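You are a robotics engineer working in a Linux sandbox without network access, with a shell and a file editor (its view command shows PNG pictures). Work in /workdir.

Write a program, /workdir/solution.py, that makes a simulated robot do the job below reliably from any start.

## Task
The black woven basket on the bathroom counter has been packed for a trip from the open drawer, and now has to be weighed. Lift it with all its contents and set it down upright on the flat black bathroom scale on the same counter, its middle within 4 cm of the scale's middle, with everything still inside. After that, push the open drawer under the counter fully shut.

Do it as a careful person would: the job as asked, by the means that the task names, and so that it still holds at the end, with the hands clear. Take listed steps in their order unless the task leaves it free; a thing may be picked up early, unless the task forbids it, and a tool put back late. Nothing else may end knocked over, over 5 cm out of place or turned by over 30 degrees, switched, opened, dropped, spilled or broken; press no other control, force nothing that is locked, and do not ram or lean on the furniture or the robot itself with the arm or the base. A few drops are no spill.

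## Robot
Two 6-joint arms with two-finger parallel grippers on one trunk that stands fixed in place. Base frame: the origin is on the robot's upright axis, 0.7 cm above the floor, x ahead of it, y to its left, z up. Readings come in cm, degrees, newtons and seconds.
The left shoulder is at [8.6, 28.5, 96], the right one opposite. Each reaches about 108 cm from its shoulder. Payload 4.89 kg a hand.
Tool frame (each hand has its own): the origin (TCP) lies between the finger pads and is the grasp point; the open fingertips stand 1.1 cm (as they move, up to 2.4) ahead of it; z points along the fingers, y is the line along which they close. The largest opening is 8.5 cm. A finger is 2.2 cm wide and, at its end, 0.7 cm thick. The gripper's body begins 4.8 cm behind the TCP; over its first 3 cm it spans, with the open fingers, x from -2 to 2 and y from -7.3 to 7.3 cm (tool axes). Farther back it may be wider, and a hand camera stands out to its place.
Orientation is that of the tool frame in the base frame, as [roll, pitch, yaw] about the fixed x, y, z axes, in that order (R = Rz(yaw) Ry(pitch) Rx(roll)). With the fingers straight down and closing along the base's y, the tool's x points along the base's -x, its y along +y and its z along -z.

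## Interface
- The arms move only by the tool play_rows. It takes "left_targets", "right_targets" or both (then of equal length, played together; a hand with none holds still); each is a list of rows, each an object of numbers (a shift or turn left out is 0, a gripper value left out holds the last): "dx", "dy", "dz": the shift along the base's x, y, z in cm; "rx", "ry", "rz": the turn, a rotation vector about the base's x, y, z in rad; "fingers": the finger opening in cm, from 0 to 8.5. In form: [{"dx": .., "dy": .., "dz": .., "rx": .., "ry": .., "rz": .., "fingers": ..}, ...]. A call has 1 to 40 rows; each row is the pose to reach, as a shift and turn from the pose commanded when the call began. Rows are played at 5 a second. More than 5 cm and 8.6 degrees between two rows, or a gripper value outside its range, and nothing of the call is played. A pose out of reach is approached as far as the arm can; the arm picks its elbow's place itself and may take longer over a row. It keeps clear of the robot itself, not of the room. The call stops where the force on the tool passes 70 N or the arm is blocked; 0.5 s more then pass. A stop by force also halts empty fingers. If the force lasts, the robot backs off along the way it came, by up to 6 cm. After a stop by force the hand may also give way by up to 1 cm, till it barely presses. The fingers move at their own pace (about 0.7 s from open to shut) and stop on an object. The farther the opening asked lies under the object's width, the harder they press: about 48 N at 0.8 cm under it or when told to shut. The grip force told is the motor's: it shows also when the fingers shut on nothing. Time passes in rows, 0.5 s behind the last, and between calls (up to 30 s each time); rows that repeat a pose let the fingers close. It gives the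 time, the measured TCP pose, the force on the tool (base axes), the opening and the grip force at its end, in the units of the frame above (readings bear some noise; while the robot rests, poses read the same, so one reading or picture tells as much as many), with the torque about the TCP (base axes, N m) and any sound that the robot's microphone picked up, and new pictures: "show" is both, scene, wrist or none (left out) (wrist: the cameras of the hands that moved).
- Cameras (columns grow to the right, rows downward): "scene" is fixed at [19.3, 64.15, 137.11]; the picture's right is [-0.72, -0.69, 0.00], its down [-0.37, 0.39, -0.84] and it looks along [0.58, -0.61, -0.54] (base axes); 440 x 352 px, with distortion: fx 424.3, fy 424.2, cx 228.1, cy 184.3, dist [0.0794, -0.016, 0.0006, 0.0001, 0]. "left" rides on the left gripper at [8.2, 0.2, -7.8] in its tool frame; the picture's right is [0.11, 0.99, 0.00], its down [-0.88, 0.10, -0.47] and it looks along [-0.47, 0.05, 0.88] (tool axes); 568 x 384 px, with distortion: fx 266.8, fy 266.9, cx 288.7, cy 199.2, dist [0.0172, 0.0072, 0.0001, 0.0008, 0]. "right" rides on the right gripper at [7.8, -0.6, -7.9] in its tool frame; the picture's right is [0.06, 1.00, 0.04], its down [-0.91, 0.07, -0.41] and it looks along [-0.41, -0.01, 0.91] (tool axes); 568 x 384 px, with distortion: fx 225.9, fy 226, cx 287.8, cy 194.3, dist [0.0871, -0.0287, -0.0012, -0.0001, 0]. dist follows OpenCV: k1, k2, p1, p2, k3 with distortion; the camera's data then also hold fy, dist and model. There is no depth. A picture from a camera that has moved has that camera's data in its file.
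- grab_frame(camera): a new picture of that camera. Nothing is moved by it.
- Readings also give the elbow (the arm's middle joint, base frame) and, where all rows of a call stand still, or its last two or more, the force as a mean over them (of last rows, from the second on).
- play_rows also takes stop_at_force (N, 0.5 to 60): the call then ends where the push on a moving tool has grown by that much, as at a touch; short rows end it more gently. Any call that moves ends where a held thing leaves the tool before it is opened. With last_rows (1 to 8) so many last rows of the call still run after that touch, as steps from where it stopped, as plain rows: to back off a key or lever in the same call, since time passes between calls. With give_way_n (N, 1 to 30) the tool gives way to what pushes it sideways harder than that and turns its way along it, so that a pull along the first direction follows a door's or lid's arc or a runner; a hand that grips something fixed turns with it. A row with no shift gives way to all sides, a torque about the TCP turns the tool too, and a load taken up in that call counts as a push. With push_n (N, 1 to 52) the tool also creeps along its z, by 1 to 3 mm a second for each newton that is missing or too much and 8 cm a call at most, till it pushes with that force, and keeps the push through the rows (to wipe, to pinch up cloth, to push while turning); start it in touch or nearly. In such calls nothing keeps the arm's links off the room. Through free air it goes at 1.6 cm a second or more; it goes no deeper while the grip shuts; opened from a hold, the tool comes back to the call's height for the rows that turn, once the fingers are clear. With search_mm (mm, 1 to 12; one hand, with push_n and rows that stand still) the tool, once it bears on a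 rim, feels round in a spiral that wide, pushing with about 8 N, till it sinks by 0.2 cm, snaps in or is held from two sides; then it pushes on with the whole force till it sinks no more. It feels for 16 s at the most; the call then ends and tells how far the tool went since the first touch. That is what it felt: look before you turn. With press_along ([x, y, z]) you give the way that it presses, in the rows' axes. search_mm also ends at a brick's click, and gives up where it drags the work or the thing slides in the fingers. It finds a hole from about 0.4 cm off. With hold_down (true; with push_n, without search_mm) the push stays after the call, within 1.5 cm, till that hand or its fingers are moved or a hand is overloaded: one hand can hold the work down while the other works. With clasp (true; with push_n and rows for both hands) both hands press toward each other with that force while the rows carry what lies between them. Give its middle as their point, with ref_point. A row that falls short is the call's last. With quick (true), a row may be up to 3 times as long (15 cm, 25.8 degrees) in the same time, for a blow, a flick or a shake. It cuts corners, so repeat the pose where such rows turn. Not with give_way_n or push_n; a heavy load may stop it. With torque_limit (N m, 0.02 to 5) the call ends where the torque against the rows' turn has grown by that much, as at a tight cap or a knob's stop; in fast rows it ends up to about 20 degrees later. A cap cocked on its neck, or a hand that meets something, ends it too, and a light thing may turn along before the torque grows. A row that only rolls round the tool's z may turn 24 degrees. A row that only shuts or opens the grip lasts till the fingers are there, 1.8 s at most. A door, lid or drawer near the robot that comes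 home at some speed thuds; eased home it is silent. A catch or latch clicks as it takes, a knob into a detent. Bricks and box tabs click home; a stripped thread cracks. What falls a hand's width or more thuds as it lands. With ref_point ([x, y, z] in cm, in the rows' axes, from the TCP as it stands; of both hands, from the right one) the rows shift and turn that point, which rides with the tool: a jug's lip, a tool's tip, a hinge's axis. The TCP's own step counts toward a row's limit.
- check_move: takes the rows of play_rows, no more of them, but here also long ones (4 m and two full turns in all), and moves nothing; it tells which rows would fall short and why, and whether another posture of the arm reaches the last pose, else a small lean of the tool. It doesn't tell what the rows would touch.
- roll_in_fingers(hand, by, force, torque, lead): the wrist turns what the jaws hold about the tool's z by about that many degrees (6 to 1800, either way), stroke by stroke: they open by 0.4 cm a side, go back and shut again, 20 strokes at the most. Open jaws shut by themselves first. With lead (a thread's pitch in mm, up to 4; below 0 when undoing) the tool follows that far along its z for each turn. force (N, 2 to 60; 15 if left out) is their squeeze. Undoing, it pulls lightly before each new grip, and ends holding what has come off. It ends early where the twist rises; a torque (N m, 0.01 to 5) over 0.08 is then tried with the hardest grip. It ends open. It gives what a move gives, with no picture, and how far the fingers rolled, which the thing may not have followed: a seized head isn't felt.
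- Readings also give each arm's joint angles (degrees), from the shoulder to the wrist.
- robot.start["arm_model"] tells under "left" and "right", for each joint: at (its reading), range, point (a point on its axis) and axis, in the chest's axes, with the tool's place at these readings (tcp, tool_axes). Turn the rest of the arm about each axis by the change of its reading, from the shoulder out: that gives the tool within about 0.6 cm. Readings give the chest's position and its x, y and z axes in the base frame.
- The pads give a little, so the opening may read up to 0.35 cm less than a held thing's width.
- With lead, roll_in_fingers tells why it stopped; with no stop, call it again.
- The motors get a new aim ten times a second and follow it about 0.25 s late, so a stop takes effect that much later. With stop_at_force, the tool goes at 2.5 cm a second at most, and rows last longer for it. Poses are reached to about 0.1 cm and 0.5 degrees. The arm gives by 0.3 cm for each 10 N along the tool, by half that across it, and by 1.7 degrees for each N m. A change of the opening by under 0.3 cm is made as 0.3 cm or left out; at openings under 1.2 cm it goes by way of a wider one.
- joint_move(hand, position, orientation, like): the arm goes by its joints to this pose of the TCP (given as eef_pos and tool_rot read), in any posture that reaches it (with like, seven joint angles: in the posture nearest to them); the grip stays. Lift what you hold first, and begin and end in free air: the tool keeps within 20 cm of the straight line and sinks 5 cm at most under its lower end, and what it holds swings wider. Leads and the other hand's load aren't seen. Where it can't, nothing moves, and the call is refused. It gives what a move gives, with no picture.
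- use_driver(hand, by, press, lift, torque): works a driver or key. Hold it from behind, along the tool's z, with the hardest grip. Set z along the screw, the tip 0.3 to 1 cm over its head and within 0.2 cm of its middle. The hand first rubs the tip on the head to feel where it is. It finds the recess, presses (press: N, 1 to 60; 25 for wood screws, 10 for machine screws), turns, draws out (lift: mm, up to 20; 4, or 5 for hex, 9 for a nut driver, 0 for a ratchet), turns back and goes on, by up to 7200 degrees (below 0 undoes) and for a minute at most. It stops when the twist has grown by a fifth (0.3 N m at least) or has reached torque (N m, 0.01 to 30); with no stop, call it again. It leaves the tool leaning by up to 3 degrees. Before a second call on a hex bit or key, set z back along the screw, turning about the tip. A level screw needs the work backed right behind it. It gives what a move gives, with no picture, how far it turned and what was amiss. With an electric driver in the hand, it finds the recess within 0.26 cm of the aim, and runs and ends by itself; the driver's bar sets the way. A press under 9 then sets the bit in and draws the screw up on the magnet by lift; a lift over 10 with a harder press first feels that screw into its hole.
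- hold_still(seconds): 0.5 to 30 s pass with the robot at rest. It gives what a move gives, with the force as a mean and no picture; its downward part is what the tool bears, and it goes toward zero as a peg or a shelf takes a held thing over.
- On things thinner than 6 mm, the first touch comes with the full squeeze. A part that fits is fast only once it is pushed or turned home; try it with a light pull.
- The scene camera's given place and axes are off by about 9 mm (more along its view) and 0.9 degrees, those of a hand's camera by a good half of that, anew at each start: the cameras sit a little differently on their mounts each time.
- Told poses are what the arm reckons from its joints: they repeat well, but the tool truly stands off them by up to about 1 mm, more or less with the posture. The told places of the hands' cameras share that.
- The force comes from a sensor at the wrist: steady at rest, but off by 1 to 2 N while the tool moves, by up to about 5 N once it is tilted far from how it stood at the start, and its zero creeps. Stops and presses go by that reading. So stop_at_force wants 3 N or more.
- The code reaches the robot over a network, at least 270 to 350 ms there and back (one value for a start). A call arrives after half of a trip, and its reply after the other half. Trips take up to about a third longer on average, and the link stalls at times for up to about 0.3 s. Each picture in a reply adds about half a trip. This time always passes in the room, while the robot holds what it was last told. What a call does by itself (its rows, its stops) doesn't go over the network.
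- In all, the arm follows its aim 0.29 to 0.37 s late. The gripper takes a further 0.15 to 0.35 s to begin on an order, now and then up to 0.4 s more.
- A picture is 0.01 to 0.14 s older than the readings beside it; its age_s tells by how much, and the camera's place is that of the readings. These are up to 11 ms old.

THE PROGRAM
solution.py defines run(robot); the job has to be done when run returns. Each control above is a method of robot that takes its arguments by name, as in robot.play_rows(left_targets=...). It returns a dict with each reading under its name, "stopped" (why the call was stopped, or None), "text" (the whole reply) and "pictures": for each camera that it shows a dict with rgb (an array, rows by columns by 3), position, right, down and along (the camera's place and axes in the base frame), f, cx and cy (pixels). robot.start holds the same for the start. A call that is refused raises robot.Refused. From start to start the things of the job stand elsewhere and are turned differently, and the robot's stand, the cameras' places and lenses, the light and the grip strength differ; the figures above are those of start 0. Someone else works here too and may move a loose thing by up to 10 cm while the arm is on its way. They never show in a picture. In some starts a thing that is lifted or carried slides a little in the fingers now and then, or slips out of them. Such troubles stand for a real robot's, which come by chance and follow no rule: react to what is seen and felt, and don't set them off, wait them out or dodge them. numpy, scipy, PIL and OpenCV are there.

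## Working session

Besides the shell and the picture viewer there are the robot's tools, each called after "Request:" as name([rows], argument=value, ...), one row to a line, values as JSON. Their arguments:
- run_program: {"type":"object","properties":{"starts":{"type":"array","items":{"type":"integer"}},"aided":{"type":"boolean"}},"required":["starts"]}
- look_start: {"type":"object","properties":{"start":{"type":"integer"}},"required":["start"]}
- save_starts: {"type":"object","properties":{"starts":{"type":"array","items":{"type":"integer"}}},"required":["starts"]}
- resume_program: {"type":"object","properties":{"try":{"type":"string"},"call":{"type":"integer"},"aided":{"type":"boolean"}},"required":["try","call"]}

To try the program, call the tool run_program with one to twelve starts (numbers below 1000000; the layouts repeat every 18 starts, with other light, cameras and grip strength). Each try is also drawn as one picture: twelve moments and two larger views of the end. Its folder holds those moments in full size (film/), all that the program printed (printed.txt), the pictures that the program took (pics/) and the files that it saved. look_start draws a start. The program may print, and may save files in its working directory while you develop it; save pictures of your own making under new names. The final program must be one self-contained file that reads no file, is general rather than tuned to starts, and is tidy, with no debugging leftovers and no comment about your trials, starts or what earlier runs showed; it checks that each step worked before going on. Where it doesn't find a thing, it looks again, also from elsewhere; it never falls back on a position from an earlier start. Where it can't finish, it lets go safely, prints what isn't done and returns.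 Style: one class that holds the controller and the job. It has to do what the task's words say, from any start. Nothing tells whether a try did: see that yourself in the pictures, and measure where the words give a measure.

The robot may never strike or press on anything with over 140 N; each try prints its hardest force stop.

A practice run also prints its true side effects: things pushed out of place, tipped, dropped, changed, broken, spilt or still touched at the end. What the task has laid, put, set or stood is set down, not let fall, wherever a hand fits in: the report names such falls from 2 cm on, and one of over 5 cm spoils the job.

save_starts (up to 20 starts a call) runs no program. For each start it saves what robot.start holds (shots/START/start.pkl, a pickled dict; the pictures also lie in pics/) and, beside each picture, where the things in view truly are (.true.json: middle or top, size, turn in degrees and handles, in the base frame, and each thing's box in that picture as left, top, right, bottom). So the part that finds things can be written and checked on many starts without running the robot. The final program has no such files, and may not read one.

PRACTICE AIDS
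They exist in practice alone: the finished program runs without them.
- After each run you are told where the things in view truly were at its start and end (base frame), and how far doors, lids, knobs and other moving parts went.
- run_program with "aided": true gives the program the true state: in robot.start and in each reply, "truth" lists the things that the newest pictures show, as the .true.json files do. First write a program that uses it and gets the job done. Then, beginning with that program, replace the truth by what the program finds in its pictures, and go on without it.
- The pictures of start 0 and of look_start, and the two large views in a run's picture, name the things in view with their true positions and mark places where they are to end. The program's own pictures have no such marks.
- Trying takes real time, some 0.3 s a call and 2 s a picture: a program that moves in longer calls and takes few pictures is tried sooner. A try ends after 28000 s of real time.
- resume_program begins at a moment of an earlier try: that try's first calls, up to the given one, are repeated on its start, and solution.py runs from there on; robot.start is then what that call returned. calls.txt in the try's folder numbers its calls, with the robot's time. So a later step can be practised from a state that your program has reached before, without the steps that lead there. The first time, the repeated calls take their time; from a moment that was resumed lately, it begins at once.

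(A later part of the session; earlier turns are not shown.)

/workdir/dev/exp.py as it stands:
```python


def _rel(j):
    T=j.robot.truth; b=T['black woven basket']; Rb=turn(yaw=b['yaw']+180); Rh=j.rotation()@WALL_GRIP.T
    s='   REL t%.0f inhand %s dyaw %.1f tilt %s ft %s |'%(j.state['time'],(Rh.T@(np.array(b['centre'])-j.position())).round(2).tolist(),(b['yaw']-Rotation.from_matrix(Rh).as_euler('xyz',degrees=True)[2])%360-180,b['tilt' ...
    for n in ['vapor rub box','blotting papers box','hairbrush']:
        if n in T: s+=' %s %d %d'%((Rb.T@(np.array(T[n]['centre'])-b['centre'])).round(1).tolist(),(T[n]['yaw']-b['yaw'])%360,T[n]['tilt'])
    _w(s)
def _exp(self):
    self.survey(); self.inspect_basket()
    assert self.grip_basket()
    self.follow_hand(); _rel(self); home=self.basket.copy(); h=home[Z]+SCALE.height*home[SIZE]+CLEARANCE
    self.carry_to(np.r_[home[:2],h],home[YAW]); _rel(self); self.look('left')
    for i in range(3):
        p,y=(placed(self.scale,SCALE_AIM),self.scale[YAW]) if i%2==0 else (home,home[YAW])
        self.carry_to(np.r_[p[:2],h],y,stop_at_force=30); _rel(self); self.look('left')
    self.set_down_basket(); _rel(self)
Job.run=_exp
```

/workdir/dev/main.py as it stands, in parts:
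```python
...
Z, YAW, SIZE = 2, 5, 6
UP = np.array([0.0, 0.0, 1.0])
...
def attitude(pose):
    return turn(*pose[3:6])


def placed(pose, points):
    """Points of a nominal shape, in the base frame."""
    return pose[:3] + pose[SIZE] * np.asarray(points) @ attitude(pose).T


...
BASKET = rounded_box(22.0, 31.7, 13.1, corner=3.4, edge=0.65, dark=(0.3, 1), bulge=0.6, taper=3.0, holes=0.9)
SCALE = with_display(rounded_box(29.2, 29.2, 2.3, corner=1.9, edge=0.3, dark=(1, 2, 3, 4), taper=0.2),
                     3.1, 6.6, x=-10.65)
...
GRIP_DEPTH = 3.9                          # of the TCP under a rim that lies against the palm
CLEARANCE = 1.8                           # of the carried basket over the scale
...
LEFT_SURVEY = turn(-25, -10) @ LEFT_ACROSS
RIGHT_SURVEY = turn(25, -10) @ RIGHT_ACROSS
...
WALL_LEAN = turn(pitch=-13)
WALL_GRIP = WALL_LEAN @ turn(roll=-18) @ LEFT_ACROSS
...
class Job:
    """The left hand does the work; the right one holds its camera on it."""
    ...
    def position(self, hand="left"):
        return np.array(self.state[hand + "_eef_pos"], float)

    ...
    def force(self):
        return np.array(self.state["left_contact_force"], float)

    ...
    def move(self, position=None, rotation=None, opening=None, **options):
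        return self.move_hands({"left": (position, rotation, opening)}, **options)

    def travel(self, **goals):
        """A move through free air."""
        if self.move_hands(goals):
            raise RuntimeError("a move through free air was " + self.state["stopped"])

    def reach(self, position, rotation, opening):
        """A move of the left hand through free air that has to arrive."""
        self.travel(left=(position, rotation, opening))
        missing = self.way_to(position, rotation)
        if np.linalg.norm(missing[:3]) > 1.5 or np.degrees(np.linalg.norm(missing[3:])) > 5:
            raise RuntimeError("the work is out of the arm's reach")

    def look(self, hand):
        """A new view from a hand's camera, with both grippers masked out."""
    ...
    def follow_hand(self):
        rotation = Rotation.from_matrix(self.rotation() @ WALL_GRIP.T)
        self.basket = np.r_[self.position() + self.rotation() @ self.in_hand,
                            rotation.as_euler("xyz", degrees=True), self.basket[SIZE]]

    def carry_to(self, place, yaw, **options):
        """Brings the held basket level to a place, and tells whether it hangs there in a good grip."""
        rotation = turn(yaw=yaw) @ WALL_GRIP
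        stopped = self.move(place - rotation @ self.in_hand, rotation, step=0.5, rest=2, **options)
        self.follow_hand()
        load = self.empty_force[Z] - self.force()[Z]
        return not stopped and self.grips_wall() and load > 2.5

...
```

Request:
run_program(starts=[119,114], aided=true)

```text
start 119: the program ran to its end; ended at 104 s after 29 calls; force stops 0; side effects: none; picture: runs/016_start119/film.png
truly, at the start (base frame, cm): black woven basket middle [68.4, -27.0, 81.3], turned 176.0 degrees; bathroom scale pan top [79.6, 14.2, 77.3], turned -93.0 degrees; top far right counter drawer middle [71.3, 6.2, 56.5], slid to 9.21 (shut 0.0, open 35.0); hairbrush middle [71.5, -22.7, 84.4], turned 80.0 degrees; blotting papers box middle [68.6, -22.4, 81.5], turned -98.0 degrees; vapor rub box middle [66.9, -33.0, 84.3], turned -176.0 degrees; heat patches box middle [68.7, -23.3, 77.8], turned -94.0 degrees; cotton balls box middle [68.0, -33.1, 78.7], turned 176.0 degrees; room spray can middle [63.3, -47.4, 86.0], turned -98.0 degrees; bathroom scale middle [77.9, 14.3, 76.2], turned -93.0 degrees; body mist can middle [71.9, -48.0, 85.1], turned -113.0 degrees; scent refill can middle [84.8, -45.2, 85.6], turned -108.0 degrees; basin stopper middle [90.8, -14.7, 76.3], turned -148.0 degrees; soap dispenser pump middle [98.6, -13.9, 89.6], slid to -0.0 (shut 0.0, open 1.2)
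truly, at the end (base frame, cm): black woven basket middle [78.9, 14.0, 83.5], turned 175.0 degrees; top far right counter drawer middle [71.3, 6.2, 56.5], slid to 9.21 (shut 0.0, open 35.0); vapor rub box middle [77.3, 8.1, 86.5], turned -177.0 degrees; blotting papers box middle [79.1, 18.6, 83.7], turned -99.0 degrees; hairbrush middle [82.1, 18.2, 86.6], turned 79.0 degrees; cotton balls box middle [78.4, 7.9, 80.9], turned 175.0 degrees; heat patches box middle [79.2, 17.7, 80.0], turned -95.0 degrees; bathroom scale middle [77.9, 14.3, 76.2], turned -93.0 degrees; room spray can middle [63.3, -47.4, 86.0], turned -98.0 degrees; tanning mousse can middle [63.0, -61.9, 84.4], turned -123.0 degrees; body mist can middle [71.9, -48.0, 85.1], turned -113.0 degrees; left arm of the red reading glasses middle [67.8, -56.1, 77.2], turned to 0.0 degrees (shut 0.0, open 80.0); red reading glasses middle [71.9, -63.7, 76.9], turned -15.0 degrees; right arm of the red reading glasses middle [79.1, -59.2, 77.2], turned to 0.0 degrees (shut 0.0, open 80.0); scent refill can middle [84.8, -45.2, 85.6], turned -108.0 degrees; rinsing cup middle [99.6, 2.5, 79.4], turned -175.0 degrees
truly, parts that move: top far right counter drawer slides from 0 (shut) to 350 (open) mm: 92.1 at the start, 92.1 to 92.1 on the way, 92.1 at the end; soap dispenser pump slides from 0 (shut) to 12 (open) mm: -0 at the start, -0 to -0 on the way, -0 at the end; right arm of the red reading glasses turns from 0 (shut) to 80 (open) degrees: 0 at the start, 0 to 0 on the way, 0 at the end; left arm of the red reading glasses turns from 0 (shut) to 80 (open) degrees: 0 at the start, 0 to 0 on the way, 0 at the end; pin tin lid turns from 0 (shut) to 110 (open) degrees: -0 at the start, -0 to -0 on the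 way, -0 at the end

start 114: the program ran to its end; ended at 117 s after 29 calls; force stops 0; side effects: none; picture: runs/016_start114/film.png
truly, at the start (base frame, cm): black woven basket middle [74.2, -17.8, 81.3], turned -180.0 degrees; bathroom scale pan top [84.7, 33.8, 77.3], turned -83.0 degrees; top far right counter drawer middle [75.4, 14.7, 56.4], slid to 9.26 (shut 0.0, open 35.2); vapor rub box middle [73.2, -23.9, 84.3], turned -172.0 degrees; bathroom scale middle [83.0, 33.6, 76.2], turned -83.0 degrees; blotting papers box middle [74.0, -13.2, 81.5], turned -94.0 degrees; hairbrush middle [77.0, -13.2, 84.4], turned 84.0 degrees; room spray can middle [71.9, -39.7, 86.1], turned -93.0 degrees; cotton balls box middle [74.3, -23.9, 78.7], turned -180.0 degrees; heat patches box middle [74.2, -14.1, 77.8], turned -90.0 degrees; body mist can middle [80.5, -39.5, 85.1], turned -108.0 degrees
truly, at the end (base frame, cm): black woven basket middle [83.2, 33.6, 83.5], turned -174.0 degrees; top far right counter drawer middle [75.4, 14.7, 56.4], slid to 9.26 (shut 0.0, open 35.2); vapor rub box middle [82.8, 27.4, 86.5], turned -166.0 degrees; blotting papers box middle [82.5, 38.2, 83.7], turned -88.0 degrees; hairbrush middle [85.5, 38.4, 86.6], turned 90.0 degrees; cotton balls box middle [83.9, 27.5, 81.0], turned -174.0 degrees; heat patches box middle [82.8, 37.3, 80.0], turned -84.0 degrees; bathroom scale middle [83.0, 33.6, 76.2], turned -83.0 degrees; room spray can middle [71.9, -39.7, 86.1], turned -93.0 degrees; tanning mousse can middle [72.8, -54.2, 84.4], turned -118.0 degrees; body mist can middle [80.5, -39.5, 85.1], turned -108.0 degrees; left arm of the red reading glasses middle [77.2, -48.0, 77.1], turned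 to 0.0 degrees (shut 0.0, open 80.0); red reading glasses middle [81.8, -55.3, 76.9], turned -10.0 degrees; ultrasonic cleaner start button middle [104.2, 47.0, 79.9], slid to -0.0 (shut 0.0, open 0.3); right arm of the red reading glasses middle [88.7, -50.1, 77.1], turned to 0.0 degrees (shut 0.0, open 80.0); scent refill can middle [93.3, -35.7, 85.6], turned -103.0 degrees
truly, parts that move: top far right counter drawer slides from 0 (shut) to 352 (open) mm: 92.6 at the start, 92.6 to 92.6 on the way, 92.6 at the end; left arm of the red reading glasses turns from 0 (shut) to 80 (open) degrees: 0 at the start, 0 to 0 on the way, 0 at the end; right arm of the red reading glasses turns from 0 (shut) to 80 (open) degrees: 0 at the start, 0 to 0 on the way, 0 at the end; ultrasonic cleaner start button slides from 0 (shut) to 3 (open) mm: -0 at the start, -0 to -0 on the way, -0 at the end
```

```bash
cd /workdir && for d in runs/016_*; do echo $d; tail -n +14 $d/log.txt | awk '/REL/{print;next}{print substr($0,1,100)}'; done
```

```text
runs/016_start114
  LOC basket 1 [74.14, -18.15, 74.72, 0.0, 0.0, 0.81, 0.94] sight 0.68 share 0.87 score 0.40 
17 grip_basket 33.5 [64.86, -18.61, 83.45] [2.2, 0.7, 0.0] [-0.05, 0.13, 0.01] 0.69 79.3 [73.9, -17.
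   REL t34 inhand [9.06, 0.59, -2.12] dyaw -0.7 tilt 0 ft [-8.5, 4.0] | [-1.1, -6.1, 3.0] 8 0 [-0.2, 4.7, 0.2] 86 0 [2.8, 4.6, 3.1] 264 0
18 carry_to 36.5 [64.77, -18.58, 87.36] [-0.2, 0.4, -6.6] [-0.22, 0.58, 0.02] 0.69 79.6 [73.8, -17.9
   REL t36 inhand [9.04, 0.58, -2.16] dyaw -0.7 tilt 0 ft [-8.5, 4.2] | [-1.2, -6.1, 3.1] 8 0 [-0.2, 4.7, 0.2] 86 0 [2.8, 4.6, 3.1] 264 0
20 carry_to 59.0 [74.31, 31.88, 87.37] [0.0, -0.5, -6.0] [-0.15, 0.56, 0.03] 0.69 78.9 [83.3, 33.6, 
   REL t59 inhand [9.12, 0.62, -2.13] dyaw -0.9 tilt 1 ft [-8.5, 4.3] | [-1.1, -6.1, 3.0] 8 1 [-0.2, 4.6, 0.2] 86 1 [2.7, 4.5, 3.1] 264 1
22 carry_to 81.4 [64.85, -18.6, 87.43] [0.4, 0.6, -6.5] [-0.25, 0.65, -0.01] 0.69 79.3 [73.9, -17.8,
   REL t81 inhand [9.06, 0.64, -2.13] dyaw -1.0 tilt 0 ft [-8.4, 4.2] | [-1.2, -6.1, 3.0] 8 0 [-0.3, 4.7, 0.2] 86 0 [2.7, 4.6, 3.1] 264 0
24 carry_to 103.9 [74.33, 31.89, 87.37] [0.2, 0.0, -6.3] [-0.2, 0.56, 0.0] 0.69 79.5 [83.3, 33.6, 85
   REL t104 inhand [9.11, 0.66, -2.15] dyaw -0.8 tilt 1 ft [-8.6, 4.3] | [-1.1, -6.1, 3.1] 8 1 [-0.2, 4.6, 0.2] 86 1 [2.7, 4.6, 3.1] 264 1
26 set_down_basket 107.3 [74.31, 31.83, 85.67] [0.3, 0.7, -4.9] [-0.18, 0.61, -0.01] 0.69 79.9 [83.3
27 set_down_basket 108.8 [74.32, 31.9, 85.65] [-0.2, 0.2, 2.9] [0.0, 0.52, -0.02] 0.69 79.5 [83.3, 3
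28 release_basket 111.6 [74.28, 31.88, 85.66] [0.5, 0.6, 0.4] [-0.07, 0.09, -0.03] 2.6 0.0 [83.2, 33
29 release_basket 117.2 [71.83, 31.57, 96.16] [0.3, 0.5, -0.4] [-0.1, 0.03, -0.02] 2.6 0.2 [83.2, 33
   REL t117 inhand [11.52, 0.73, -12.66] dyaw -0.8 tilt 0 ft [-18.9, -6.4] | [-1.0, -6.1, 3.0] 8 0 [-0.2, 4.6, 0.2] 86 0 [2.8, 4.5, 3.1] 264 0
runs/016_start119
  LOC basket 1 [68.31, -27.49, 74.85, -0.0, 0.0, -4.14, 0.94] sight 0.69 share 0.80 score 0.31 
17 grip_basket 32.7 [59.11, -27.21, 83.49] [3.3, 0.1, 1.2] [0.01, 0.43, -0.04] 0.68 93.1 [68.2, -27.
   REL t33 inhand [9.07, 0.78, -2.14] dyaw -0.5 tilt 0 ft [-8.4, 4.0] | [-1.1, -6.1, 3.0] 8 0 [-0.1, 4.6, 0.2] 86 0 [2.8, 4.5, 3.1] 264 0
18 carry_to 35.7 [59.0, -27.28, 87.31] [0.7, -0.5, -9.2] [-0.05, 0.87, 0.0] 0.68 92.8 [68.1, -27.0, 
   REL t36 inhand [9.06, 0.81, -2.14] dyaw -0.6 tilt 1 ft [-8.5, 4.3] | [-1.2, -6.1, 2.9] 8 1 [-0.2, 4.6, 0.2] 86 1 [2.7, 4.5, 3.1] 264 1
20 carry_to 54.7 [69.53, 13.84, 87.48] [1.3, -0.3, -8.1] [-0.02, 1.0, -0.05] 0.68 92.8 [78.7, 14.1, 
   REL t55 inhand [9.14, 0.73, -2.5] dyaw -1.0 tilt 1 ft [-8.9, 4.0] | [-1.1, -6.0, 3.1] 8 1 [-0.2, 4.6, 0.2] 86 1 [2.7, 4.6, 3.1] 264 1
22 carry_to 73.7 [59.09, -27.21, 87.4] [1.5, 1.2, -7.6] [-0.2, 1.07, -0.09] 0.68 93.1 [68.3, -26.9, 
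   REL t74 inhand [9.18, 0.79, -2.42] dyaw -1.0 tilt 1 ft [-8.9, 4.0] | [-1.2, -6.1, 3.0] 8 1 [-0.2, 4.6, 0.1] 86 1 [2.7, 4.5, 3.0] 264 1
24 carry_to 92.6 [69.59, 13.85, 87.4] [0.8, 0.2, -7.4] [0.09, 0.86, 0.0] 0.68 93.3 [79.0, 14.0, 84.0
   REL t93 inhand [9.39, 0.64, -3.4] dyaw -1.0 tilt 3 ft [-10.3, 3.6] | [-1.2, -5.9, 3.3] 8 3 [-0.2, 4.7, 0.0] 86 3 [2.7, 4.7, 2.9] 264 3
26 set_down_basket 94.6 [69.57, 13.79, 87.34] [0.7, -0.7, -5.4] [0.28, 0.79, -0.02] 0.68 92.7 [79.0,
27 set_down_basket 96.0 [69.59, 13.81, 87.26] [0.9, -0.4, -2.2] [0.46, 0.65, -0.1] 0.68 92.6 [79.0, 
28 release_basket 98.8 [69.53, 13.83, 87.15] [1.2, 0.8, 0.7] [-0.06, 0.22, -0.08] 2.65 0.0 [78.9, 14
29 release_basket 104.3 [67.12, 13.79, 97.84] [1.2, 0.9, 0.5] [-0.1, 0.21, -0.07] 2.65 0.1 [78.9, 14
   REL t104 inhand [11.83, 0.81, -14.28] dyaw -1.9 tilt 0 ft [-20.5, -8.1] | [-1.1, -6.0, 3.0] 8 0 [-0.2, 4.6, 0.2] 86 0 [2.8, 4.5, 3.1] 264 0
```

```bash
cd /workdir/dev && cat > exp2.py <<'EOF'
def _exp2(self):
    self.look('left'); self.look('right'); _rel(self)
    self.move(); _rel(self)
    print(open('log.txt').read())
Job.run=_exp2
EOF
cat main.py wrap.py exp.py exp2.py > ../solution.py; sed -n 15,24p ../runs/015_start119/calls.txt | cut -c1-250
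```

```text
15 30.0 s play_rows
16 30.4 s grab_frame
17 32.7 s play_rows
18 35.6 s play_rows
19 40.3 s play_rows
20 44.3 s play_rows
21 45.6 s play_rows
22 48.4 s play_rows
23 54.0 s play_rows
24 56.0 s play_rows
```

Request:
resume_program(try="015_start119", call=19, aided=true)

```text
start 119: the program ran to its end; ended at 43 s after 3 calls; force stops 0; side effects: red hairbrush was pushed out of place; black basket is still touched; picture: runs/017_start119/film.png
truly, at the start (base frame, cm): black woven basket middle [68.4, -27.0, 81.3], turned 176.0 degrees; bathroom scale pan top [79.6, 14.2, 77.3], turned -93.0 degrees; top far right counter drawer middle [71.3, 6.2, 56.5], slid to 9.21 (shut 0.0, open 35.0); hairbrush middle [71.5, -22.7, 84.4], turned 80.0 degrees; blotting papers box middle [68.6, -22.4, 81.5], turned -98.0 degrees; vapor rub box middle [66.9, -33.0, 84.3], turned -176.0 degrees; heat patches box middle [68.7, -23.3, 77.8], turned -94.0 degrees; cotton balls box middle [68.0, -33.1, 78.7], turned 176.0 degrees; room spray can middle [63.3, -47.4, 86.0], turned -98.0 degrees; bathroom scale middle [77.9, 14.3, 76.2], turned -93.0 degrees; body mist can middle [71.9, -48.0, 85.1], turned -113.0 degrees; scent refill can middle [84.8, -45.2, 85.6], turned -108.0 degrees; basin stopper middle [90.8, -14.7, 76.3], turned -148.0 degrees; soap dispenser pump middle [98.6, -13.9, 89.6], slid to -0.0 (shut 0.0, open 1.2)
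truly, at the end (base frame, cm): black woven basket middle [70.3, -19.0, 84.7], turned 176.0 degrees; top far right counter drawer middle [71.3, 6.2, 56.5], slid to 9.21 (shut 0.0, open 35.0); blotting papers box middle [70.0, -14.6, 84.8], turned -100.0 degrees; vapor rub box middle [70.3, -24.4, 87.8], turned -178.0 degrees; heat patches box middle [70.8, -15.6, 81.1], turned -96.0 degrees; cotton balls box middle [70.9, -24.6, 82.2], turned 174.0 degrees; hairbrush middle [77.1, -18.0, 87.0], turned 89.0 degrees; room spray can middle [63.3, -47.4, 86.0], turned -98.0 degrees; tanning mousse can middle [63.0, -61.9, 84.4], turned -123.0 degrees; body mist can middle [71.9, -48.0, 85.1], turned -113.0 degrees; basin stopper middle [90.8, -14.7, 76.3], turned -148.0 degrees; left arm of the red reading glasses middle [67.8, -56.1, 77.2], turned to 0.0 degrees (shut 0.0, open 80.0); scent refill can middle [84.8, -45.2, 85.6], turned -108.0 degrees; red reading glasses middle [71.9, -63.7, 76.9], turned -15.0 degrees; soap dispenser pump middle [98.6, -13.9, 89.6], slid to -0.0 (shut 0.0, open 1.2); right arm of the red reading glasses middle [79.1, -59.2, 77.2], turned to 0.0 degrees (shut 0.0, open 80.0)
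truly, parts that move: top far right counter drawer slides from 0 (shut) to 350 (open) mm: 92.1 at the start, 92.1 to 92.1 on the way, 92.1 at the end; soap dispenser pump slides from 0 (shut) to 12 (open) mm: -0 at the start, -0 to -0 on the way, -0 at the end; right arm of the red reading glasses turns from 0 (shut) to 80 (open) degrees: 0 at the start, 0 to 0 on the way, 0 at the end; left arm of the red reading glasses turns from 0 (shut) to 80 (open) degrees: 0 at the start, 0 to 0 on the way, 0 at the end
   REL t40 inhand [9.19, 0.6, -2.57] dyaw -0.6 tilt 1 ft [-9.3, 4.0] | [0.4, -5.4, 3.1] 6 1 [-0.6, 4.4, 0.2] 84 1 [6.6, 1.5, 2.4] 273 29
3 _exp2 42.7 [61.11, -19.12, 87.35] [0.9, -0.8, -8.2] [0.1, 1.02, -0.03] 0.68 92.4 [70.3, -19.0, 84.7] 176.0 1 [0.4, -5.4] [6.7, 1.5] 9.21 
   REL t43 inhand [9.14, 0.67, -2.72] dyaw -0.5 tilt 1 ft [-9.3, 4.0] | [0.4, -5.4, 3.1] 6 1 [-0.6, 4.4, 0.1] 84 1 [6.7, 1.5, 2.3] 273 29
```

Request:
resume_program(try="012_start114", call=18, aided=true)

```text
start 114: the program ran to its end; ended at 61 s after 3 calls; force stops 0; side effects: red hairbrush was pushed out of place; black basket is still touched; picture: runs/018_start114/film.png
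truly, at the start (base frame, cm): black woven basket middle [74.2, -17.8, 81.3], turned -180.0 degrees; bathroom scale pan top [84.7, 33.8, 77.3], turned -83.0 degrees; top far right counter drawer middle [75.4, 14.7, 56.4], slid to 9.26 (shut 0.0, open 35.2); vapor rub box middle [73.2, -23.9, 84.3], turned -172.0 degrees; bathroom scale middle [83.0, 33.6, 76.2], turned -83.0 degrees; blotting papers box middle [74.0, -13.2, 81.5], turned -94.0 degrees; hairbrush middle [77.0, -13.2, 84.4], turned 84.0 degrees; room spray can middle [71.9, -39.7, 86.1], turned -93.0 degrees; cotton balls box middle [74.3, -23.9, 78.7], turned -180.0 degrees; heat patches box middle [74.2, -14.1, 77.8], turned -90.0 degrees; body mist can middle [80.5, -39.5, 85.1], turned -108.0 degrees
truly, at the end (base frame, cm): black woven basket middle [83.4, 33.4, 84.4], turned -174.0 degrees; top far right counter drawer middle [75.4, 14.7, 56.4], slid to 9.26 (shut 0.0, open 35.2); vapor rub box middle [82.9, 26.6, 87.8], turned -171.0 degrees; blotting papers box middle [83.2, 37.7, 84.4], turned -91.0 degrees; cotton balls box middle [84.0, 26.4, 82.2], turned -179.0 degrees; heat patches box middle [83.5, 36.6, 80.8], turned -87.0 degrees; bathroom scale middle [83.0, 33.6, 76.2], turned -83.0 degrees; hairbrush middle [87.3, 37.1, 87.4], turned 80.0 degrees; room spray can middle [71.9, -39.7, 86.1], turned -93.0 degrees; tanning mousse can middle [72.8, -54.2, 84.4], turned -118.0 degrees; body mist can middle [80.5, -39.5, 85.1], turned -108.0 degrees; left arm of the red reading glasses middle [77.2, -48.0, 77.1], turned to 0.0 degrees (shut 0.0, open 80.0); red reading glasses middle [81.8, -55.3, 76.9], turned -10.0 degrees; rinsing cup middle [108.7, 21.6, 79.4], turned -122.0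 degrees; jewelry dish middle [95.5, 59.7, 75.7], turned -178.0 degrees; top right counter drawer middle [83.5, 52.0, 56.4], slid to 0.0 (shut 0.0, open 35.2)
truly, parts that move: top far right counter drawer slides from 0 (shut) to 352 (open) mm: 92.6 at the start, 92.6 to 92.6 on the way, 92.6 at the end; left arm of the red reading glasses turns from 0 (shut) to 80 (open) degrees: 0 at the start, 0 to 0 on the way, 0 at the end; soap dispenser pump slides from 0 (shut) to 12 (open) mm: -0 at the start, -0 to -0 on the way, -0 at the end; ultrasonic cleaner start button slides from 0 (shut) to 3 (open) mm: -0 at the start, -0 to -0 on the way, -0 at the end; pin tin lid turns from 0 (shut) to 110 (open) degrees: -0 at the start, -0 to -0 on the way, -0 at the end; top right counter drawer slides from 0 (shut) to 352 (open) mm: 0 at the start, 0 to 0 on the way, 0 at the end
   REL t59 inhand [9.35, 0.44, -2.93] dyaw -1.0 tilt 3 ft [-9.9, 4.2] | [-1.3, -6.7, 3.4] 3 3 [0.2, 4.3, 0.0] 83 3 [4.2, 3.3, 3.0] 254 3
3 _exp2 61.2 [74.27, 31.82, 87.33] [0.4, -0.2, -6.7] [-0.18, 0.63, 0.01] 0.69 79.4 [83.5, 33.4, 84.4] -174.0 3 [-1.3, -6.7] [4.2, 3.3] 9.26 
   REL t61 inhand [9.35, 0.44, -2.94] dyaw -1.0 tilt 3 ft [-9.9, 4.2] | [-1.3, -6.7, 3.4] 3 3 [0.2, 4.3, 0.0] 83 3 [4.2, 3.3, 3.0] 254 3
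```

```bash
cd /workdir/dev && cat > exp3.py <<'EOF'
def _exp3(self):
    self.travel(**{hand: (np.r_[min(self.position(hand)[0], 60), self.position(hand)[1], 123], None, 8.5) for hand in ("left", "right")})
    self.travel(left=(np.array((70, 10, 122.)), LEFT_SURVEY, None),right=(np.array((55, -60, 124.)), RIGHT_SURVEY, None))
    T=self.robot.truth; b=T['black woven basket']; k=b['size'][1]/31.5; counter=b['foot_top_z'][0]
    home=np.r_[b['centre'][:2],(b['yaw']+360)%360-180]; pan=T['bathroom scale pan']; there=np.r_[np.array(pan['top'][:2])-(1,0),pan['yaw']+90]
    for i in range(CYCLES):
        b=T['black woven basket']
        self.basket=np.r_[b['centre'][:2],b['foot_top_z'][0],0,0,(b['yaw']+360)%360-180,k]
        rotation = attitude(self.basket)
        rim = placed(self.basket, (0.5 - BASKET.width / 2, SIDE, BASKET.height)); wall = rotation @ WALL_LEAN @ UP
        if i==0: self.reach(rim + 7 * wall, rotation @ WALL_GRIP, 5)
        self.empty_force = self.force()
        self.move(rim-1*wall,rotation @ WALL_GRIP,2.6,step=1)
        self.move(rim - (GRIP_DEPTH + 2.6) * wall, step=0.3, stop_at_force=5)
        self.move(self.position() + (0.1+RAISE) * wall, opening=0.72*k-0.15 if LIGHT else 0, rest=4)
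        self.in_hand = self.rotation().T @ (self.basket[:3] - rim + (GRIP_DEPTH-RAISE) * wall)
        self.follow_hand(); h=counter+SCALE.height*k+CLEARANCE
        self.carry_to(np.r_[self.basket[:2],h],self.basket[YAW]); _rel(self)
        p=there if i%2==0 else home
        self.carry_to(np.r_[p[:2],h],p[2],stop_at_force=20); _rel(self)
        self.move(self.position() - 7 * UP, step=0.25, stop_at_force=4)
        self.move(self.position() - 0.25 * UP); self.move(opening=2.6)
Job.run=_exp3
EOF
(cat main.py wrap.py exp.py exp3.py; echo "CYCLES,SIDE,RAISE,LIGHT=9,-0.5,0,False") > ../solution.py
cat > show.sh <<'EOF'
for d in /workdir/runs/$1_*; do echo $d; grep -E "REL|carry_to" $d/log.txt | awk '/carry_to/{n++; o=$13" "$14; s=($0~/stopped/)?" STOP":""; next} n%2==1{split($0,a,"dyaw"); pre=a[1]" "o s; next}{sub(/   REL t[0-9]+ inhand/,"");sub(/ft \[[^]]*\]/,""); print pre,"->",o s,$0}' | sed 's/   REL //; s/inhand //; s/, /,/g'; done
EOF
```

```text
(no output)
```

Request:
run_program(starts=[119,112], aided=true)

```text
start 119: the program ran to its end; ended at 312 s after 75 calls; force stops 0; side effects: chest rub was pushed out of place; red hairbrush was pushed out of place; the hand isn't clear of black basket; picture: runs/019_start119/film.png
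truly, at the start (base frame, cm): black woven basket middle [68.4, -27.0, 81.3], turned 176.0 degrees; bathroom scale pan top [79.6, 14.2, 77.3], turned -93.0 degrees; top far right counter drawer middle [71.3, 6.2, 56.5], slid to 9.21 (shut 0.0, open 35.0); hairbrush middle [71.5, -22.7, 84.4], turned 80.0 degrees; blotting papers box middle [68.6, -22.4, 81.5], turned -98.0 degrees; vapor rub box middle [66.9, -33.0, 84.3], turned -176.0 degrees; heat patches box middle [68.7, -23.3, 77.8], turned -94.0 degrees; cotton balls box middle [68.0, -33.1, 78.7], turned 176.0 degrees; room spray can middle [63.3, -47.4, 86.0], turned -98.0 degrees; bathroom scale middle [77.9, 14.3, 76.2], turned -93.0 degrees; body mist can middle [71.9, -48.0, 85.1], turned -113.0 degrees; scent refill can middle [84.8, -45.2, 85.6], turned -108.0 degrees; basin stopper middle [90.8, -14.7, 76.3], turned -148.0 degrees; soap dispenser pump middle [98.6, -13.9, 89.6], slid to -0.0 (shut 0.0, open 1.2)
truly, at the end (base frame, cm): black woven basket middle [78.5, 14.2, 83.5], turned 177.0 degrees; bathroom scale pan top [80.0, 16.4, 77.3], turned -95.0 degrees; top far right counter drawer middle [71.3, 6.2, 56.5], slid to 9.21 (shut 0.0, open 35.0); blotting papers box middle [78.1, 18.9, 83.7], turned -100.0 degrees; heat patches box middle [78.3, 17.7, 80.0], turned -96.0 degrees; vapor rub box middle [79.6, 9.0, 86.5], turned 178.0 degrees; cotton balls box middle [78.6, 8.3, 80.9], turned 172.0 degrees; bathroom scale middle [78.3, 16.6, 76.2], turned -95.0 degrees; hairbrush middle [85.1, 14.7, 85.6], turned 87.0 degrees; pin tin lid middle [70.4, 15.7, 53.1], turned to -0.0 degrees (shut 0.0, open 110.0); rinsing cup middle [99.6, 2.5, 79.4], turned -175.0 degrees; nail brush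 middle [70.3, 6.9, 53.1], turned -95.0 degrees; pin tin middle [70.5, 15.7, 52.3], turned -91.0 degrees; lip balm jar middle [63.1, 9.5, 53.0], turned -112.0 degrees; comb middle [78.2, 11.1, 52.0], turned -86.0 degrees; lip balm jar middle [61.5, -1.7, 53.0], turned -101.0 degrees
truly, parts that move: top far right counter drawer slides from 0 (shut) to 350 (open) mm: 92.1 at the start, 92.1 to 92.1 on the way, 92.1 at the end; soap dispenser pump slides from 0 (shut) to 12 (open) mm: -0 at the start, -0 to -0 on the way, -0 at the end; right arm of the red reading glasses turns from 0 (shut) to 80 (open) degrees: 0 at the start, 0 to 0 on the way, 0 at the end; pin tin lid turns from 0 (shut) to 110 (open) degrees: -0 at the start, -0 to -0 on the way, -0 at the end

start 112: the program ran to its end; ended at 283 s after 75 calls; force stops 0; side effects: red hairbrush was pushed out of place; the hand isn't clear of black basket; picture: runs/019_start112/film.png
truly, at the start (base frame, cm): black woven basket middle [73.9, -8.2, 92.1], turned -173.0 degrees; bathroom scale pan top [81.3, 28.3, 87.6], turned -82.0 degrees; top far right counter drawer middle [72.5, 27.9, 64.3], slid to 10.32 (shut 0.0, open 39.2); blotting papers box middle [73.0, -3.1, 92.3], turned -87.0 degrees; vapor rub box middle [73.5, -15.1, 95.4], turned -165.0 degrees; hairbrush middle [76.3, -2.8, 95.5], turned 91.0 degrees; heat patches box middle [73.4, -4.1, 88.2], turned -83.0 degrees; cotton balls box middle [74.7, -15.0, 89.2], turned -173.0 degrees; room spray can middle [72.2, -32.9, 97.4], turned -90.0 degrees
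truly, at the end (base frame, cm): black woven basket middle [80.4, 28.2, 94.5], turned -173.0 degrees; bathroom scale pan top [81.4, 30.1, 87.6], turned -86.0 degrees; top far right counter drawer middle [72.5, 27.9, 64.3], slid to 10.32 (shut 0.0, open 39.2); vapor rub box middle [81.0, 22.0, 97.9], turned -166.0 degrees; blotting papers box middle [79.8, 33.5, 94.8], turned -87.0 degrees; heat patches box middle [80.1, 32.4, 90.7], turned -83.0 degrees; cotton balls box middle [81.9, 21.9, 91.7], turned -175.0 degrees; bathroom scale middle [79.5, 30.0, 86.3], turned -86.0 degrees; hairbrush middle [85.8, 32.5, 98.0], turned 98.0 degrees; soap dispenser pump middle [100.0, 9.2, 101.4], slid to -0.0 (shut 0.0, open 1.3); soap dispenser middle [101.0, 9.0, 92.2], turned -14.0 degrees; tanning mousse can middle [74.1, -48.9, 95.5], turned -115.0 degrees; nail brush middle [71.2, 28.6, 60.5], turned -87.0 degrees; rinsing cup middle [106.3, 33.4, 90.0], turned 128.0 degrees; basin stopper middle [94.7, -0.7, 86.4], turned 172.0 degrees; lip balm jar middle [62.1, 21.3, 60.3], turned -49.0 degrees
truly, parts that move: top far right counter drawer slides from 0 (shut) to 392 (open) mm: 103.2 at the start, 103.2 to 103.2 on the way, 103.2 at the end; soap dispenser pump slides from 0 (shut) to 13 (open) mm: -0 at the start, -0 to -0 on the way, -0 at the end; left arm of the red reading glasses turns from 0 (shut) to 80 (open) degrees: 0 at the start, 0 to 0 on the way, 0 at the end
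```

```bash
cd /workdir && bash dev/show.sh 019
```

```text
/workdir/runs/019_start112
t19 [10.27,0.35,-2.87]  0.74 70.9 -> 0.82 70.6  [10.71,0.51,-4.91] dyaw 0.5 tilt 2  | [-0.4,-6.8,3.2] 6 2 [0.1,5.0,0.4] 85 2 [5.0,4.7,3.7] 266 2
t48 [10.31,0.48,-3.02]  0.74 70.2 -> 0.74 70.6  [10.23,0.39,-3.06] dyaw -0.1 tilt 1  | [-0.3,-6.7,3.4] 6 1 [0.1,5.1,0.3] 85 1 [5.0,4.8,3.5] 265 1
t83 [10.31,0.49,-2.96]  0.74 70.4 -> 0.74 70.4  [10.25,0.46,-3.05] dyaw -0.2 tilt 1  | [-0.3,-6.7,3.4] 6 1 [0.1,5.0,0.3] 85 1 [5.1,4.7,3.5] 265 1
t115 [10.29,0.5,-2.99]  0.74 70.7 -> 0.82 70.6  [10.38,0.39,-3.48] dyaw -0.9 tilt 0  | [-0.2,-6.7,3.3] 7 0 [0.0,5.1,0.2] 86 0 [5.0,4.9,3.4] 266 0
t149 [10.22,0.4,-3.04]  0.74 70.3 -> 0.74 70.5  [10.26,0.35,-3.02] dyaw -0.0 tilt 0  | [-0.3,-6.7,3.4] 6 0 [0.1,5.0,0.3] 85 0 [5.0,4.7,3.5] 265 0
t181 [10.24,0.56,-3.03]  0.74 70.9 -> 0.74 70.3  [10.24,0.49,-3.04] dyaw -0.1 tilt 0  | [-0.3,-6.7,3.4] 6 0 [0.1,5.1,0.3] 85 0 [5.0,4.9,3.5] 266 0
t217 [10.29,0.46,-2.97]  0.74 70.7 -> 0.86 70.0 STOP  [10.7,-0.1,-5.02] dyaw -1.7 tilt 6  | [-0.3,-6.3,3.9] 6 6 [0.2,5.2,-0.3] 86 6 [6.0,4.2,3.2] 269 6
t238 [10.23,0.45,-2.96]  0.74 71.2 -> 0.74 70.9  [10.29,0.47,-3.02] dyaw -0.5 tilt 0  | [-0.2,-6.3,3.3] 6 0 [0.0,5.2,0.3] 86 0 [5.8,3.5,3.5] 271 0
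t262 [10.22,0.35,-2.95]  0.74 70.5 -> 0.82 70.7  [10.39,0.35,-3.65] dyaw -0.7 tilt 2  | [-0.2,-6.2,3.5] 6 2 [0.0,5.2,0.1] 86 2 [5.9,3.6,3.4] 271 2
/workdir/runs/019_start119
t21 [8.91,-0.04,-5.18]  1.36 27.0 -> 0.75 92.8 STOP  [9.57,0.1,-4.37] dyaw -1.3 tilt 3  | [1.1,-5.1,3.2] 3 3 [0.5,4.5,0.0] 85 3 [6.2,3.2,3.0] 279 3
t47 [9.04,0.43,-2.14]  0.68 93.1 -> 0.68 92.6  [9.05,0.45,-2.18] dyaw -0.2 tilt 0  | [1.3,-5.0,3.0] 3 0 [0.5,4.5,0.3] 85 0 [6.3,3.0,3.2] 279 0
t74 [9.31,0.3,-3.16]  0.68 93.0 -> 0.71 92.2  [9.49,0.24,-3.77] dyaw -0.5 tilt 2  | [1.6,-4.9,3.2] 2 2 [0.2,4.7,0.1] 84 2 [6.8,2.4,2.7] 275 26
t107 [9.05,0.39,-2.21]  0.68 92.3 -> 0.68 92.6  [9.2,0.39,-2.62] dyaw -0.6 tilt 1  | [1.7,-4.9,3.0] 3 1 [-0.0,4.7,0.2] 85 1 [6.7,2.3,2.7] 275 26
t144 [9.13,0.5,-2.45]  0.68 92.9 -> 0.68 92.6  [9.28,0.47,-3.06] dyaw -0.9 tilt 1  | [1.7,-5.1,3.1] 1 1 [-0.3,4.6,0.1] 83 1 [6.6,1.0,2.3] 272 31
t178 [9.14,0.42,-2.21]  0.68 92.4 -> 0.71 92.5  [9.31,0.46,-3.31] dyaw -0.9 tilt 1  | [1.6,-5.2,3.1] 2 1 [-0.5,4.6,0.2] 83 1 [6.5,0.9,2.3] 272 33
t215 [9.07,0.6,-2.2]  0.68 92.6 -> 0.68 92.4  [9.23,0.58,-2.63] dyaw -0.6 tilt 0  | [1.5,-5.1,3.0] 2 0 [-0.6,4.7,0.3] 84 0 [6.5,1.0,2.3] 272 33
t249 [9.04,0.45,-2.12]  0.68 92.5 -> 0.68 93.1  [9.12,0.36,-2.11] dyaw -1.0 tilt 1  | [1.4,-5.0,3.0] 2 1 [-0.8,4.7,0.1] 84 1 [6.4,1.1,2.2] 272 32
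t287 [9.05,0.45,-2.19]  0.68 92.8 -> 0.68 92.9  [9.04,0.39,-2.24] dyaw -0.3 tilt 1  | [1.5,-5.1,3.0] 1 1 [-0.7,4.8,0.3] 83 1 [6.6,0.8,2.2] 271 33
```

```bash
cd /workdir/dev && head -12 ../runs/019_start119/log.txt | cut -c1-130; cat > mkrep.py <<'EOF'
import sys; from rec import rec
# replay the recorded grip, lift and carry with another finger opening
cases={'015_start119':(17,19),'012_start114':(16,18),'019_start112':(6,8),'019_start119':(6,7)}
data=[]
for d,(a,b) in cases.items():
    R=rec(d); t=[r for n,k,r in R[:a] if 'time' in r][-1]['time']
    data.append((t,[r for n,k,r in R[:a] if 'left_eef_pos' in r][-1]['left_eef_pos'],[k for n,k,r in R[a:b+1]]))
src=open('main.py').read()+open('wrap.py').read()+open('exp.py').read()+f'''
DATA={data!r}
def _e(self):
    t,p,calls=min(DATA,key=lambda c:abs(c[0]-self.state['time'])+np.linalg.norm(self.position()-c[1]))
    for r in calls[0]['left_targets']: r['fingers']={sys.argv[1]}
    for c in calls:
        self.state.update(self.robot.play_rows(**c)); _rel(self)
    self.move(); _rel(self)
Job.run=_e
'''
open('../solution.py','w').write(src)
EOF
python3 mkrep.py 0.58
```

```text
1 _exp3 2.2 [53.45, 16.76, 123.04] [0.9, 0.3, -0.2] [-0.04, 0.13, -0.03] 8.53 0.1 [68.4, -27.0, 81.3] 176.0 0 [-1.1, -6.1] [2.8, 4
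2 _exp3 5.8 [69.99, 9.97, 122.0] [0.7, 0.9, 0.8] [-0.07, 0.17, -0.06] 8.53 0.1 [68.4, -27.0, 81.3] 176.0 0 [-1.1, -6.1] [2.8, 4.5]
3 _exp3 9.1 [56.86, -26.64, 94.23] [0.5, 0.3, 0.8] [0.03, 0.15, -0.03] 5.03 0.0 [68.4, -27.0, 81.3] 176.0 0 [-1.1, -6.1] [2.8, 4.5
4 _exp3 11.9 [58.72, -26.79, 86.67] [0.4, 0.1, 0.0] [-0.02, 0.09, -0.03] 2.65 0.3 [68.4, -27.0, 81.3] 176.0 0 [-1.1, -6.1] [2.8, 4
5 _exp3 15.5 [59.44, -26.85, 83.39] [0.5, 0.4, 1.1] [-0.01, 0.15, -0.02] 2.65 0.2 [68.4, -27.0, 81.3] 176.0 0 [-1.1, -6.1] [2.8, 4
6 _exp3 17.4 [59.35, -26.77, 83.52] [1.6, 1.3, -0.2] [-0.19, 0.34, 0.03] 0.68 92.2 [68.4, -27.0, 81.3] 176.0 0 [-1.1, -6.1] [2.8, 
7 carry_to 20.6 [59.16, -26.8, 87.5] [-0.5, 0.3, -9.4] [0.05, 1.13, -0.02] 1.36 27.0 [68.1, -27.4, 82.4] 174.0 7 [1.2, -5.7] [6.9,
   REL t21 inhand [8.91, -0.04, -5.18] dyaw -2.3 tilt 7 ft [-12.6, 2.4] | [1.2, -5.7, 2.9] 2 7 [0.6, 4.2, 0.2] 84 7 [6.9, 2.6, 2.3
8 carry_to 29.9 [63.91, -8.18, 88.0] [0.6, -0.2, -8.1] [0.07, 1.02, -0.03] 0.75 92.8 [73.5, -9.2, 83.8] 173.0 3 [1.1, -5.1] [6.2, 
   REL t30 inhand [9.57, 0.1, -4.37] dyaw -1.3 tilt 3 ft [-11.4, 2.9] | [1.1, -5.1, 3.2] 3 3 [0.5, 4.5, 0.0] 85 3 [6.2, 3.2, 3.0] 
9 _exp3 32.7 [63.84, -8.23, 86.18] [-0.1, -1.9, -6.0] [0.09, 0.84, -0.19] 0.71 93.0 [73.5, -9.4, 82.0] 173.0 3 [1.0, -5.0] [6.2, 3
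10 _exp3 34.0 [63.81, -8.27, 86.11] [-1.8, -3.6, -2.5] [0.26, 0.82, -0.17] 0.71 92.4 [73.4, -9.4, 81.9] 173.0 3 [1.1, -5.0] [6.2, 
```

Request:
resume_program(try="015_start119", call=16, aided=true)

```text
start 119: the program ran to its end; ended at 42 s after 4 calls; force stops 0; side effects: chest rub was pushed out of place; red hairbrush was pushed out of place; black basket is still touched; picture: runs/020_start119/film.png
truly, at the start (base frame, cm): black woven basket middle [68.4, -27.0, 81.3], turned 176.0 degrees; bathroom scale pan top [79.6, 14.2, 77.3], turned -93.0 degrees; top far right counter drawer middle [71.3, 6.2, 56.5], slid to 9.21 (shut 0.0, open 35.0); hairbrush middle [71.5, -22.7, 84.4], turned 80.0 degrees; blotting papers box middle [68.6, -22.4, 81.5], turned -98.0 degrees; vapor rub box middle [66.9, -33.0, 84.3], turned -176.0 degrees; heat patches box middle [68.7, -23.3, 77.8], turned -94.0 degrees; cotton balls box middle [68.0, -33.1, 78.7], turned 176.0 degrees; room spray can middle [63.3, -47.4, 86.0], turned -98.0 degrees; bathroom scale middle [77.9, 14.3, 76.2], turned -93.0 degrees; body mist can middle [71.9, -48.0, 85.1], turned -113.0 degrees; scent refill can middle [84.8, -45.2, 85.6], turned -108.0 degrees; basin stopper middle [90.8, -14.7, 76.3], turned -148.0 degrees; soap dispenser pump middle [98.6, -13.9, 89.6], slid to -0.0 (shut 0.0, open 1.2)
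truly, at the end (base frame, cm): black woven basket middle [70.3, -18.9, 84.5], turned 176.0 degrees; bathroom scale pan top [79.6, 14.2, 77.3], turned -93.0 degrees; top far right counter drawer middle [71.3, 6.2, 56.5], slid to 9.21 (shut 0.0, open 35.0); blotting papers box middle [70.5, -14.3, 84.6], turned -99.0 degrees; heat patches box middle [70.6, -15.3, 81.0], turned -95.0 degrees; cotton balls box middle [70.7, -24.6, 82.1], turned 174.0 degrees; vapor rub box middle [72.2, -24.2, 87.6], turned 179.0 degrees; hairbrush middle [77.3, -17.2, 87.0], turned 92.0 degrees; room spray can middle [63.3, -47.4, 86.0], turned -98.0 degrees; tanning mousse can middle [63.0, -61.9, 84.4], turned -123.0 degrees; body mist can middle [71.9, -48.0, 85.1], turned -113.0 degrees; basin stopper middle [90.8, -14.7, 76.3], turned -148.0 degrees; left arm of the red reading glasses middle [67.8, -56.1, 77.2], turned to 0.0 degrees (shut 0.0, open 80.0); scent refill can middle [84.8, -45.2, 85.6], turned -108.0 degrees; red reading glasses middle [71.9, -63.7, 76.9], turned -15.0 degrees; soap dispenser pump middle [98.6, -13.9, 89.6], slid to -0.0 (shut 0.0, open 1.2)
truly, parts that move: top far right counter drawer slides from 0 (shut) to 350 (open) mm: 92.1 at the start, 92.1 to 92.1 on the way, 92.1 at the end; soap dispenser pump slides from 0 (shut) to 12 (open) mm: -0 at the start, -0 to -0 on the way, -0 at the end; right arm of the red reading glasses turns from 0 (shut) to 80 (open) degrees: 0 at the start, 0 to 0 on the way, 0 at the end; left arm of the red reading glasses turns from 0 (shut) to 80 (open) degrees: 0 at the start, 0 to 0 on the way, 0 at the end
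```

Request:
resume_program(try="019_start112", call=5, aided=true)

```text
start 112: the program ran to its end; ended at 37 s after 4 calls; force stops 0; side effects: red hairbrush was pushed out of place; black basket is still touched; picture: runs/021_start112/film.png
truly, at the start (base frame, cm): black woven basket middle [73.9, -8.2, 92.1], turned -173.0 degrees; bathroom scale pan top [81.3, 28.3, 87.6], turned -82.0 degrees; top far right counter drawer middle [72.5, 27.9, 64.3], slid to 10.32 (shut 0.0, open 39.2); blotting papers box middle [73.0, -3.1, 92.3], turned -87.0 degrees; vapor rub box middle [73.5, -15.1, 95.4], turned -165.0 degrees; hairbrush middle [76.3, -2.8, 95.5], turned 91.0 degrees; heat patches box middle [73.4, -4.1, 88.2], turned -83.0 degrees; cotton balls box middle [74.7, -15.0, 89.2], turned -173.0 degrees; room spray can middle [72.2, -32.9, 97.4], turned -90.0 degrees
truly, at the end (base frame, cm): black woven basket middle [80.6, 28.0, 94.5], turned -173.0 degrees; bathroom scale pan top [81.3, 28.3, 87.6], turned -82.0 degrees; top far right counter drawer middle [72.5, 27.9, 64.3], slid to 10.32 (shut 0.0, open 39.2); vapor rub box middle [80.9, 21.0, 97.9], turned -166.0 degrees; blotting papers box middle [80.2, 33.1, 94.8], turned -87.0 degrees; heat patches box middle [80.5, 32.1, 90.7], turned -83.0 degrees; cotton balls box middle [82.1, 21.4, 91.7], turned -173.0 degrees; bathroom scale middle [79.4, 28.0, 86.3], turned -82.0 degrees; hairbrush middle [85.0, 33.1, 98.0], turned 89.0 degrees; soap dispenser pump middle [100.0, 9.2, 101.4], slid to -0.0 (shut 0.0, open 1.3); soap dispenser middle [101.0, 9.0, 92.2], turned -14.0 degrees; tanning mousse can middle [74.1, -48.9, 95.5], turned -115.0 degrees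; rinsing cup middle [106.3, 33.4, 90.0], turned 128.0 degrees; nail brush middle [71.2, 28.6, 60.5], turned -87.0 degrees; basin stopper middle [94.7, -0.7, 86.4], turned 172.0 degrees; lip balm jar middle [62.1, 21.3, 60.3], turned -49.0 degrees
truly, parts that move: top far right counter drawer slides from 0 (shut) to 392 (open) mm: 103.2 at the start, 103.2 to 103.2 on the way, 103.2 at the end; soap dispenser pump slides from 0 (shut) to 13 (open) mm: -0 at the start, -0 to -0 on the way, -0 at the end; left arm of the red reading glasses turns from 0 (shut) to 80 (open) degrees: 0 at the start, 0 to 0 on the way, 0 at the end
```

```bash
cd /workdir && for d in runs/02[01]_*; do echo $d; cat $d/log.txt | awk '/REL/{print;next}{print substr($0,1,100), ($0~/stopped/)?"STOP":""}'; done
```

```text
runs/020_start119
1 _e 32.5 [59.1, -27.15, 83.48] [1.8, -0.7, 1.0] [0.08, 0.52, -0.03] 0.68 77.6 [68.2, -27.0, 81.3] 1 
   REL t32 inhand [9.09, 0.7, -2.13] dyaw -0.6 tilt 0 ft [-8.4, 4.0] | [-1.1, -6.1, 3.0] 8 0 [-0.2, 4.6, 0.2] 86 0 [2.8, 4.5, 3.1] 264 0
2 _e 35.5 [59.02, -27.24, 87.29] [0.5, -0.7, -8.7] [0.02, 0.87, 0.0] 0.68 77.6 [68.1, -27.0, 85.2] 1 
   REL t36 inhand [9.03, 0.78, -2.18] dyaw -0.5 tilt 1 ft [-8.5, 4.3] | [-1.1, -6.1, 3.0] 8 1 [-0.1, 4.6, 0.2] 86 1 [2.8, 4.5, 3.1] 264 1
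3 _e 40.1 [61.08, -19.01, 87.25] [1.2, 0.9, -9.0] [-0.15, 1.02, -0.04] 0.75 20.5 [70.2, -18.9, 84.3] STOP
   REL t40 inhand [9.13, 0.63, -2.87] dyaw -0.7 tilt 2 ft [-9.8, 3.8] | [2.4, -5.1, 3.1] 3 2 [-0.0, 4.6, 0.1] 85 2 [7.0, 2.2, 2.4] 276 27
4 _e 41.5 [61.1, -19.03, 87.38] [0.9, 0.3, -8.1] [-0.07, 1.06, -0.06] 0.75 21.1 [70.3, -18.9, 84.5]  
   REL t42 inhand [9.16, 0.67, -2.92] dyaw -0.7 tilt 1 ft [-9.6, 3.8] | [2.3, -5.2, 3.1] 3 1 [-0.1, 4.6, 0.1] 85 1 [6.9, 2.2, 2.5] 276 27
runs/021_start112
1 _e 15.8 [63.76, -9.94, 95.06] [-1.7, -0.5, 1.2] [0.03, -0.04, 0.2] 0.74 56.6 [73.8, -8.2, 92.1] -1 
   REL t16 inhand [10.2, 0.42, -2.9] dyaw -0.5 tilt 0 ft [-10.0, 3.9] | [-1.1, -6.8, 3.3] 8 0 [-0.2, 5.2, 0.2] 86 0 [3.1, 5.1, 3.4] 264 0
2 _e 18.9 [63.67, -9.97, 99.45] [-1.0, -0.6, -7.4] [-0.08, 0.78, 0.08] 0.74 57.1 [73.8, -8.3, 96.5]  
   REL t19 inhand [10.26, 0.37, -2.96] dyaw -0.3 tilt 0 ft [-10.0, 4.1] | [-1.2, -6.8, 3.3] 8 0 [-0.2, 5.2, 0.3] 86 0 [3.1, 5.1, 3.5] 264 0
3 _e 35.1 [70.06, 26.41, 99.53] [-0.6, -3.0, 1.7] [-0.36, 0.71, 0.03] 0.86 24.8 [80.6, 28.0, 94.5] - 
   REL t35 inhand [10.66, 0.21, -5.02] dyaw -0.5 tilt 0 ft [-11.9, 2.0] | [-0.6, -7.0, 3.4] 7 0 [0.2, 5.1, 0.3] 86 0 [5.0, 4.5, 3.5] 262 0
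4 _e 36.4 [70.06, 26.41, 99.53] [-0.8, -2.8, 1.5] [-0.38, 0.7, 0.05] 0.86 24.7 [80.6, 28.0, 94.5] -1 
   REL t36 inhand [10.66, 0.19, -5.02] dyaw -0.6 tilt 0 ft [-11.9, 2.0] | [-0.6, -7.0, 3.4] 7 0 [0.2, 5.1, 0.3] 86 0 [5.0, 4.5, 3.5] 262 0
```

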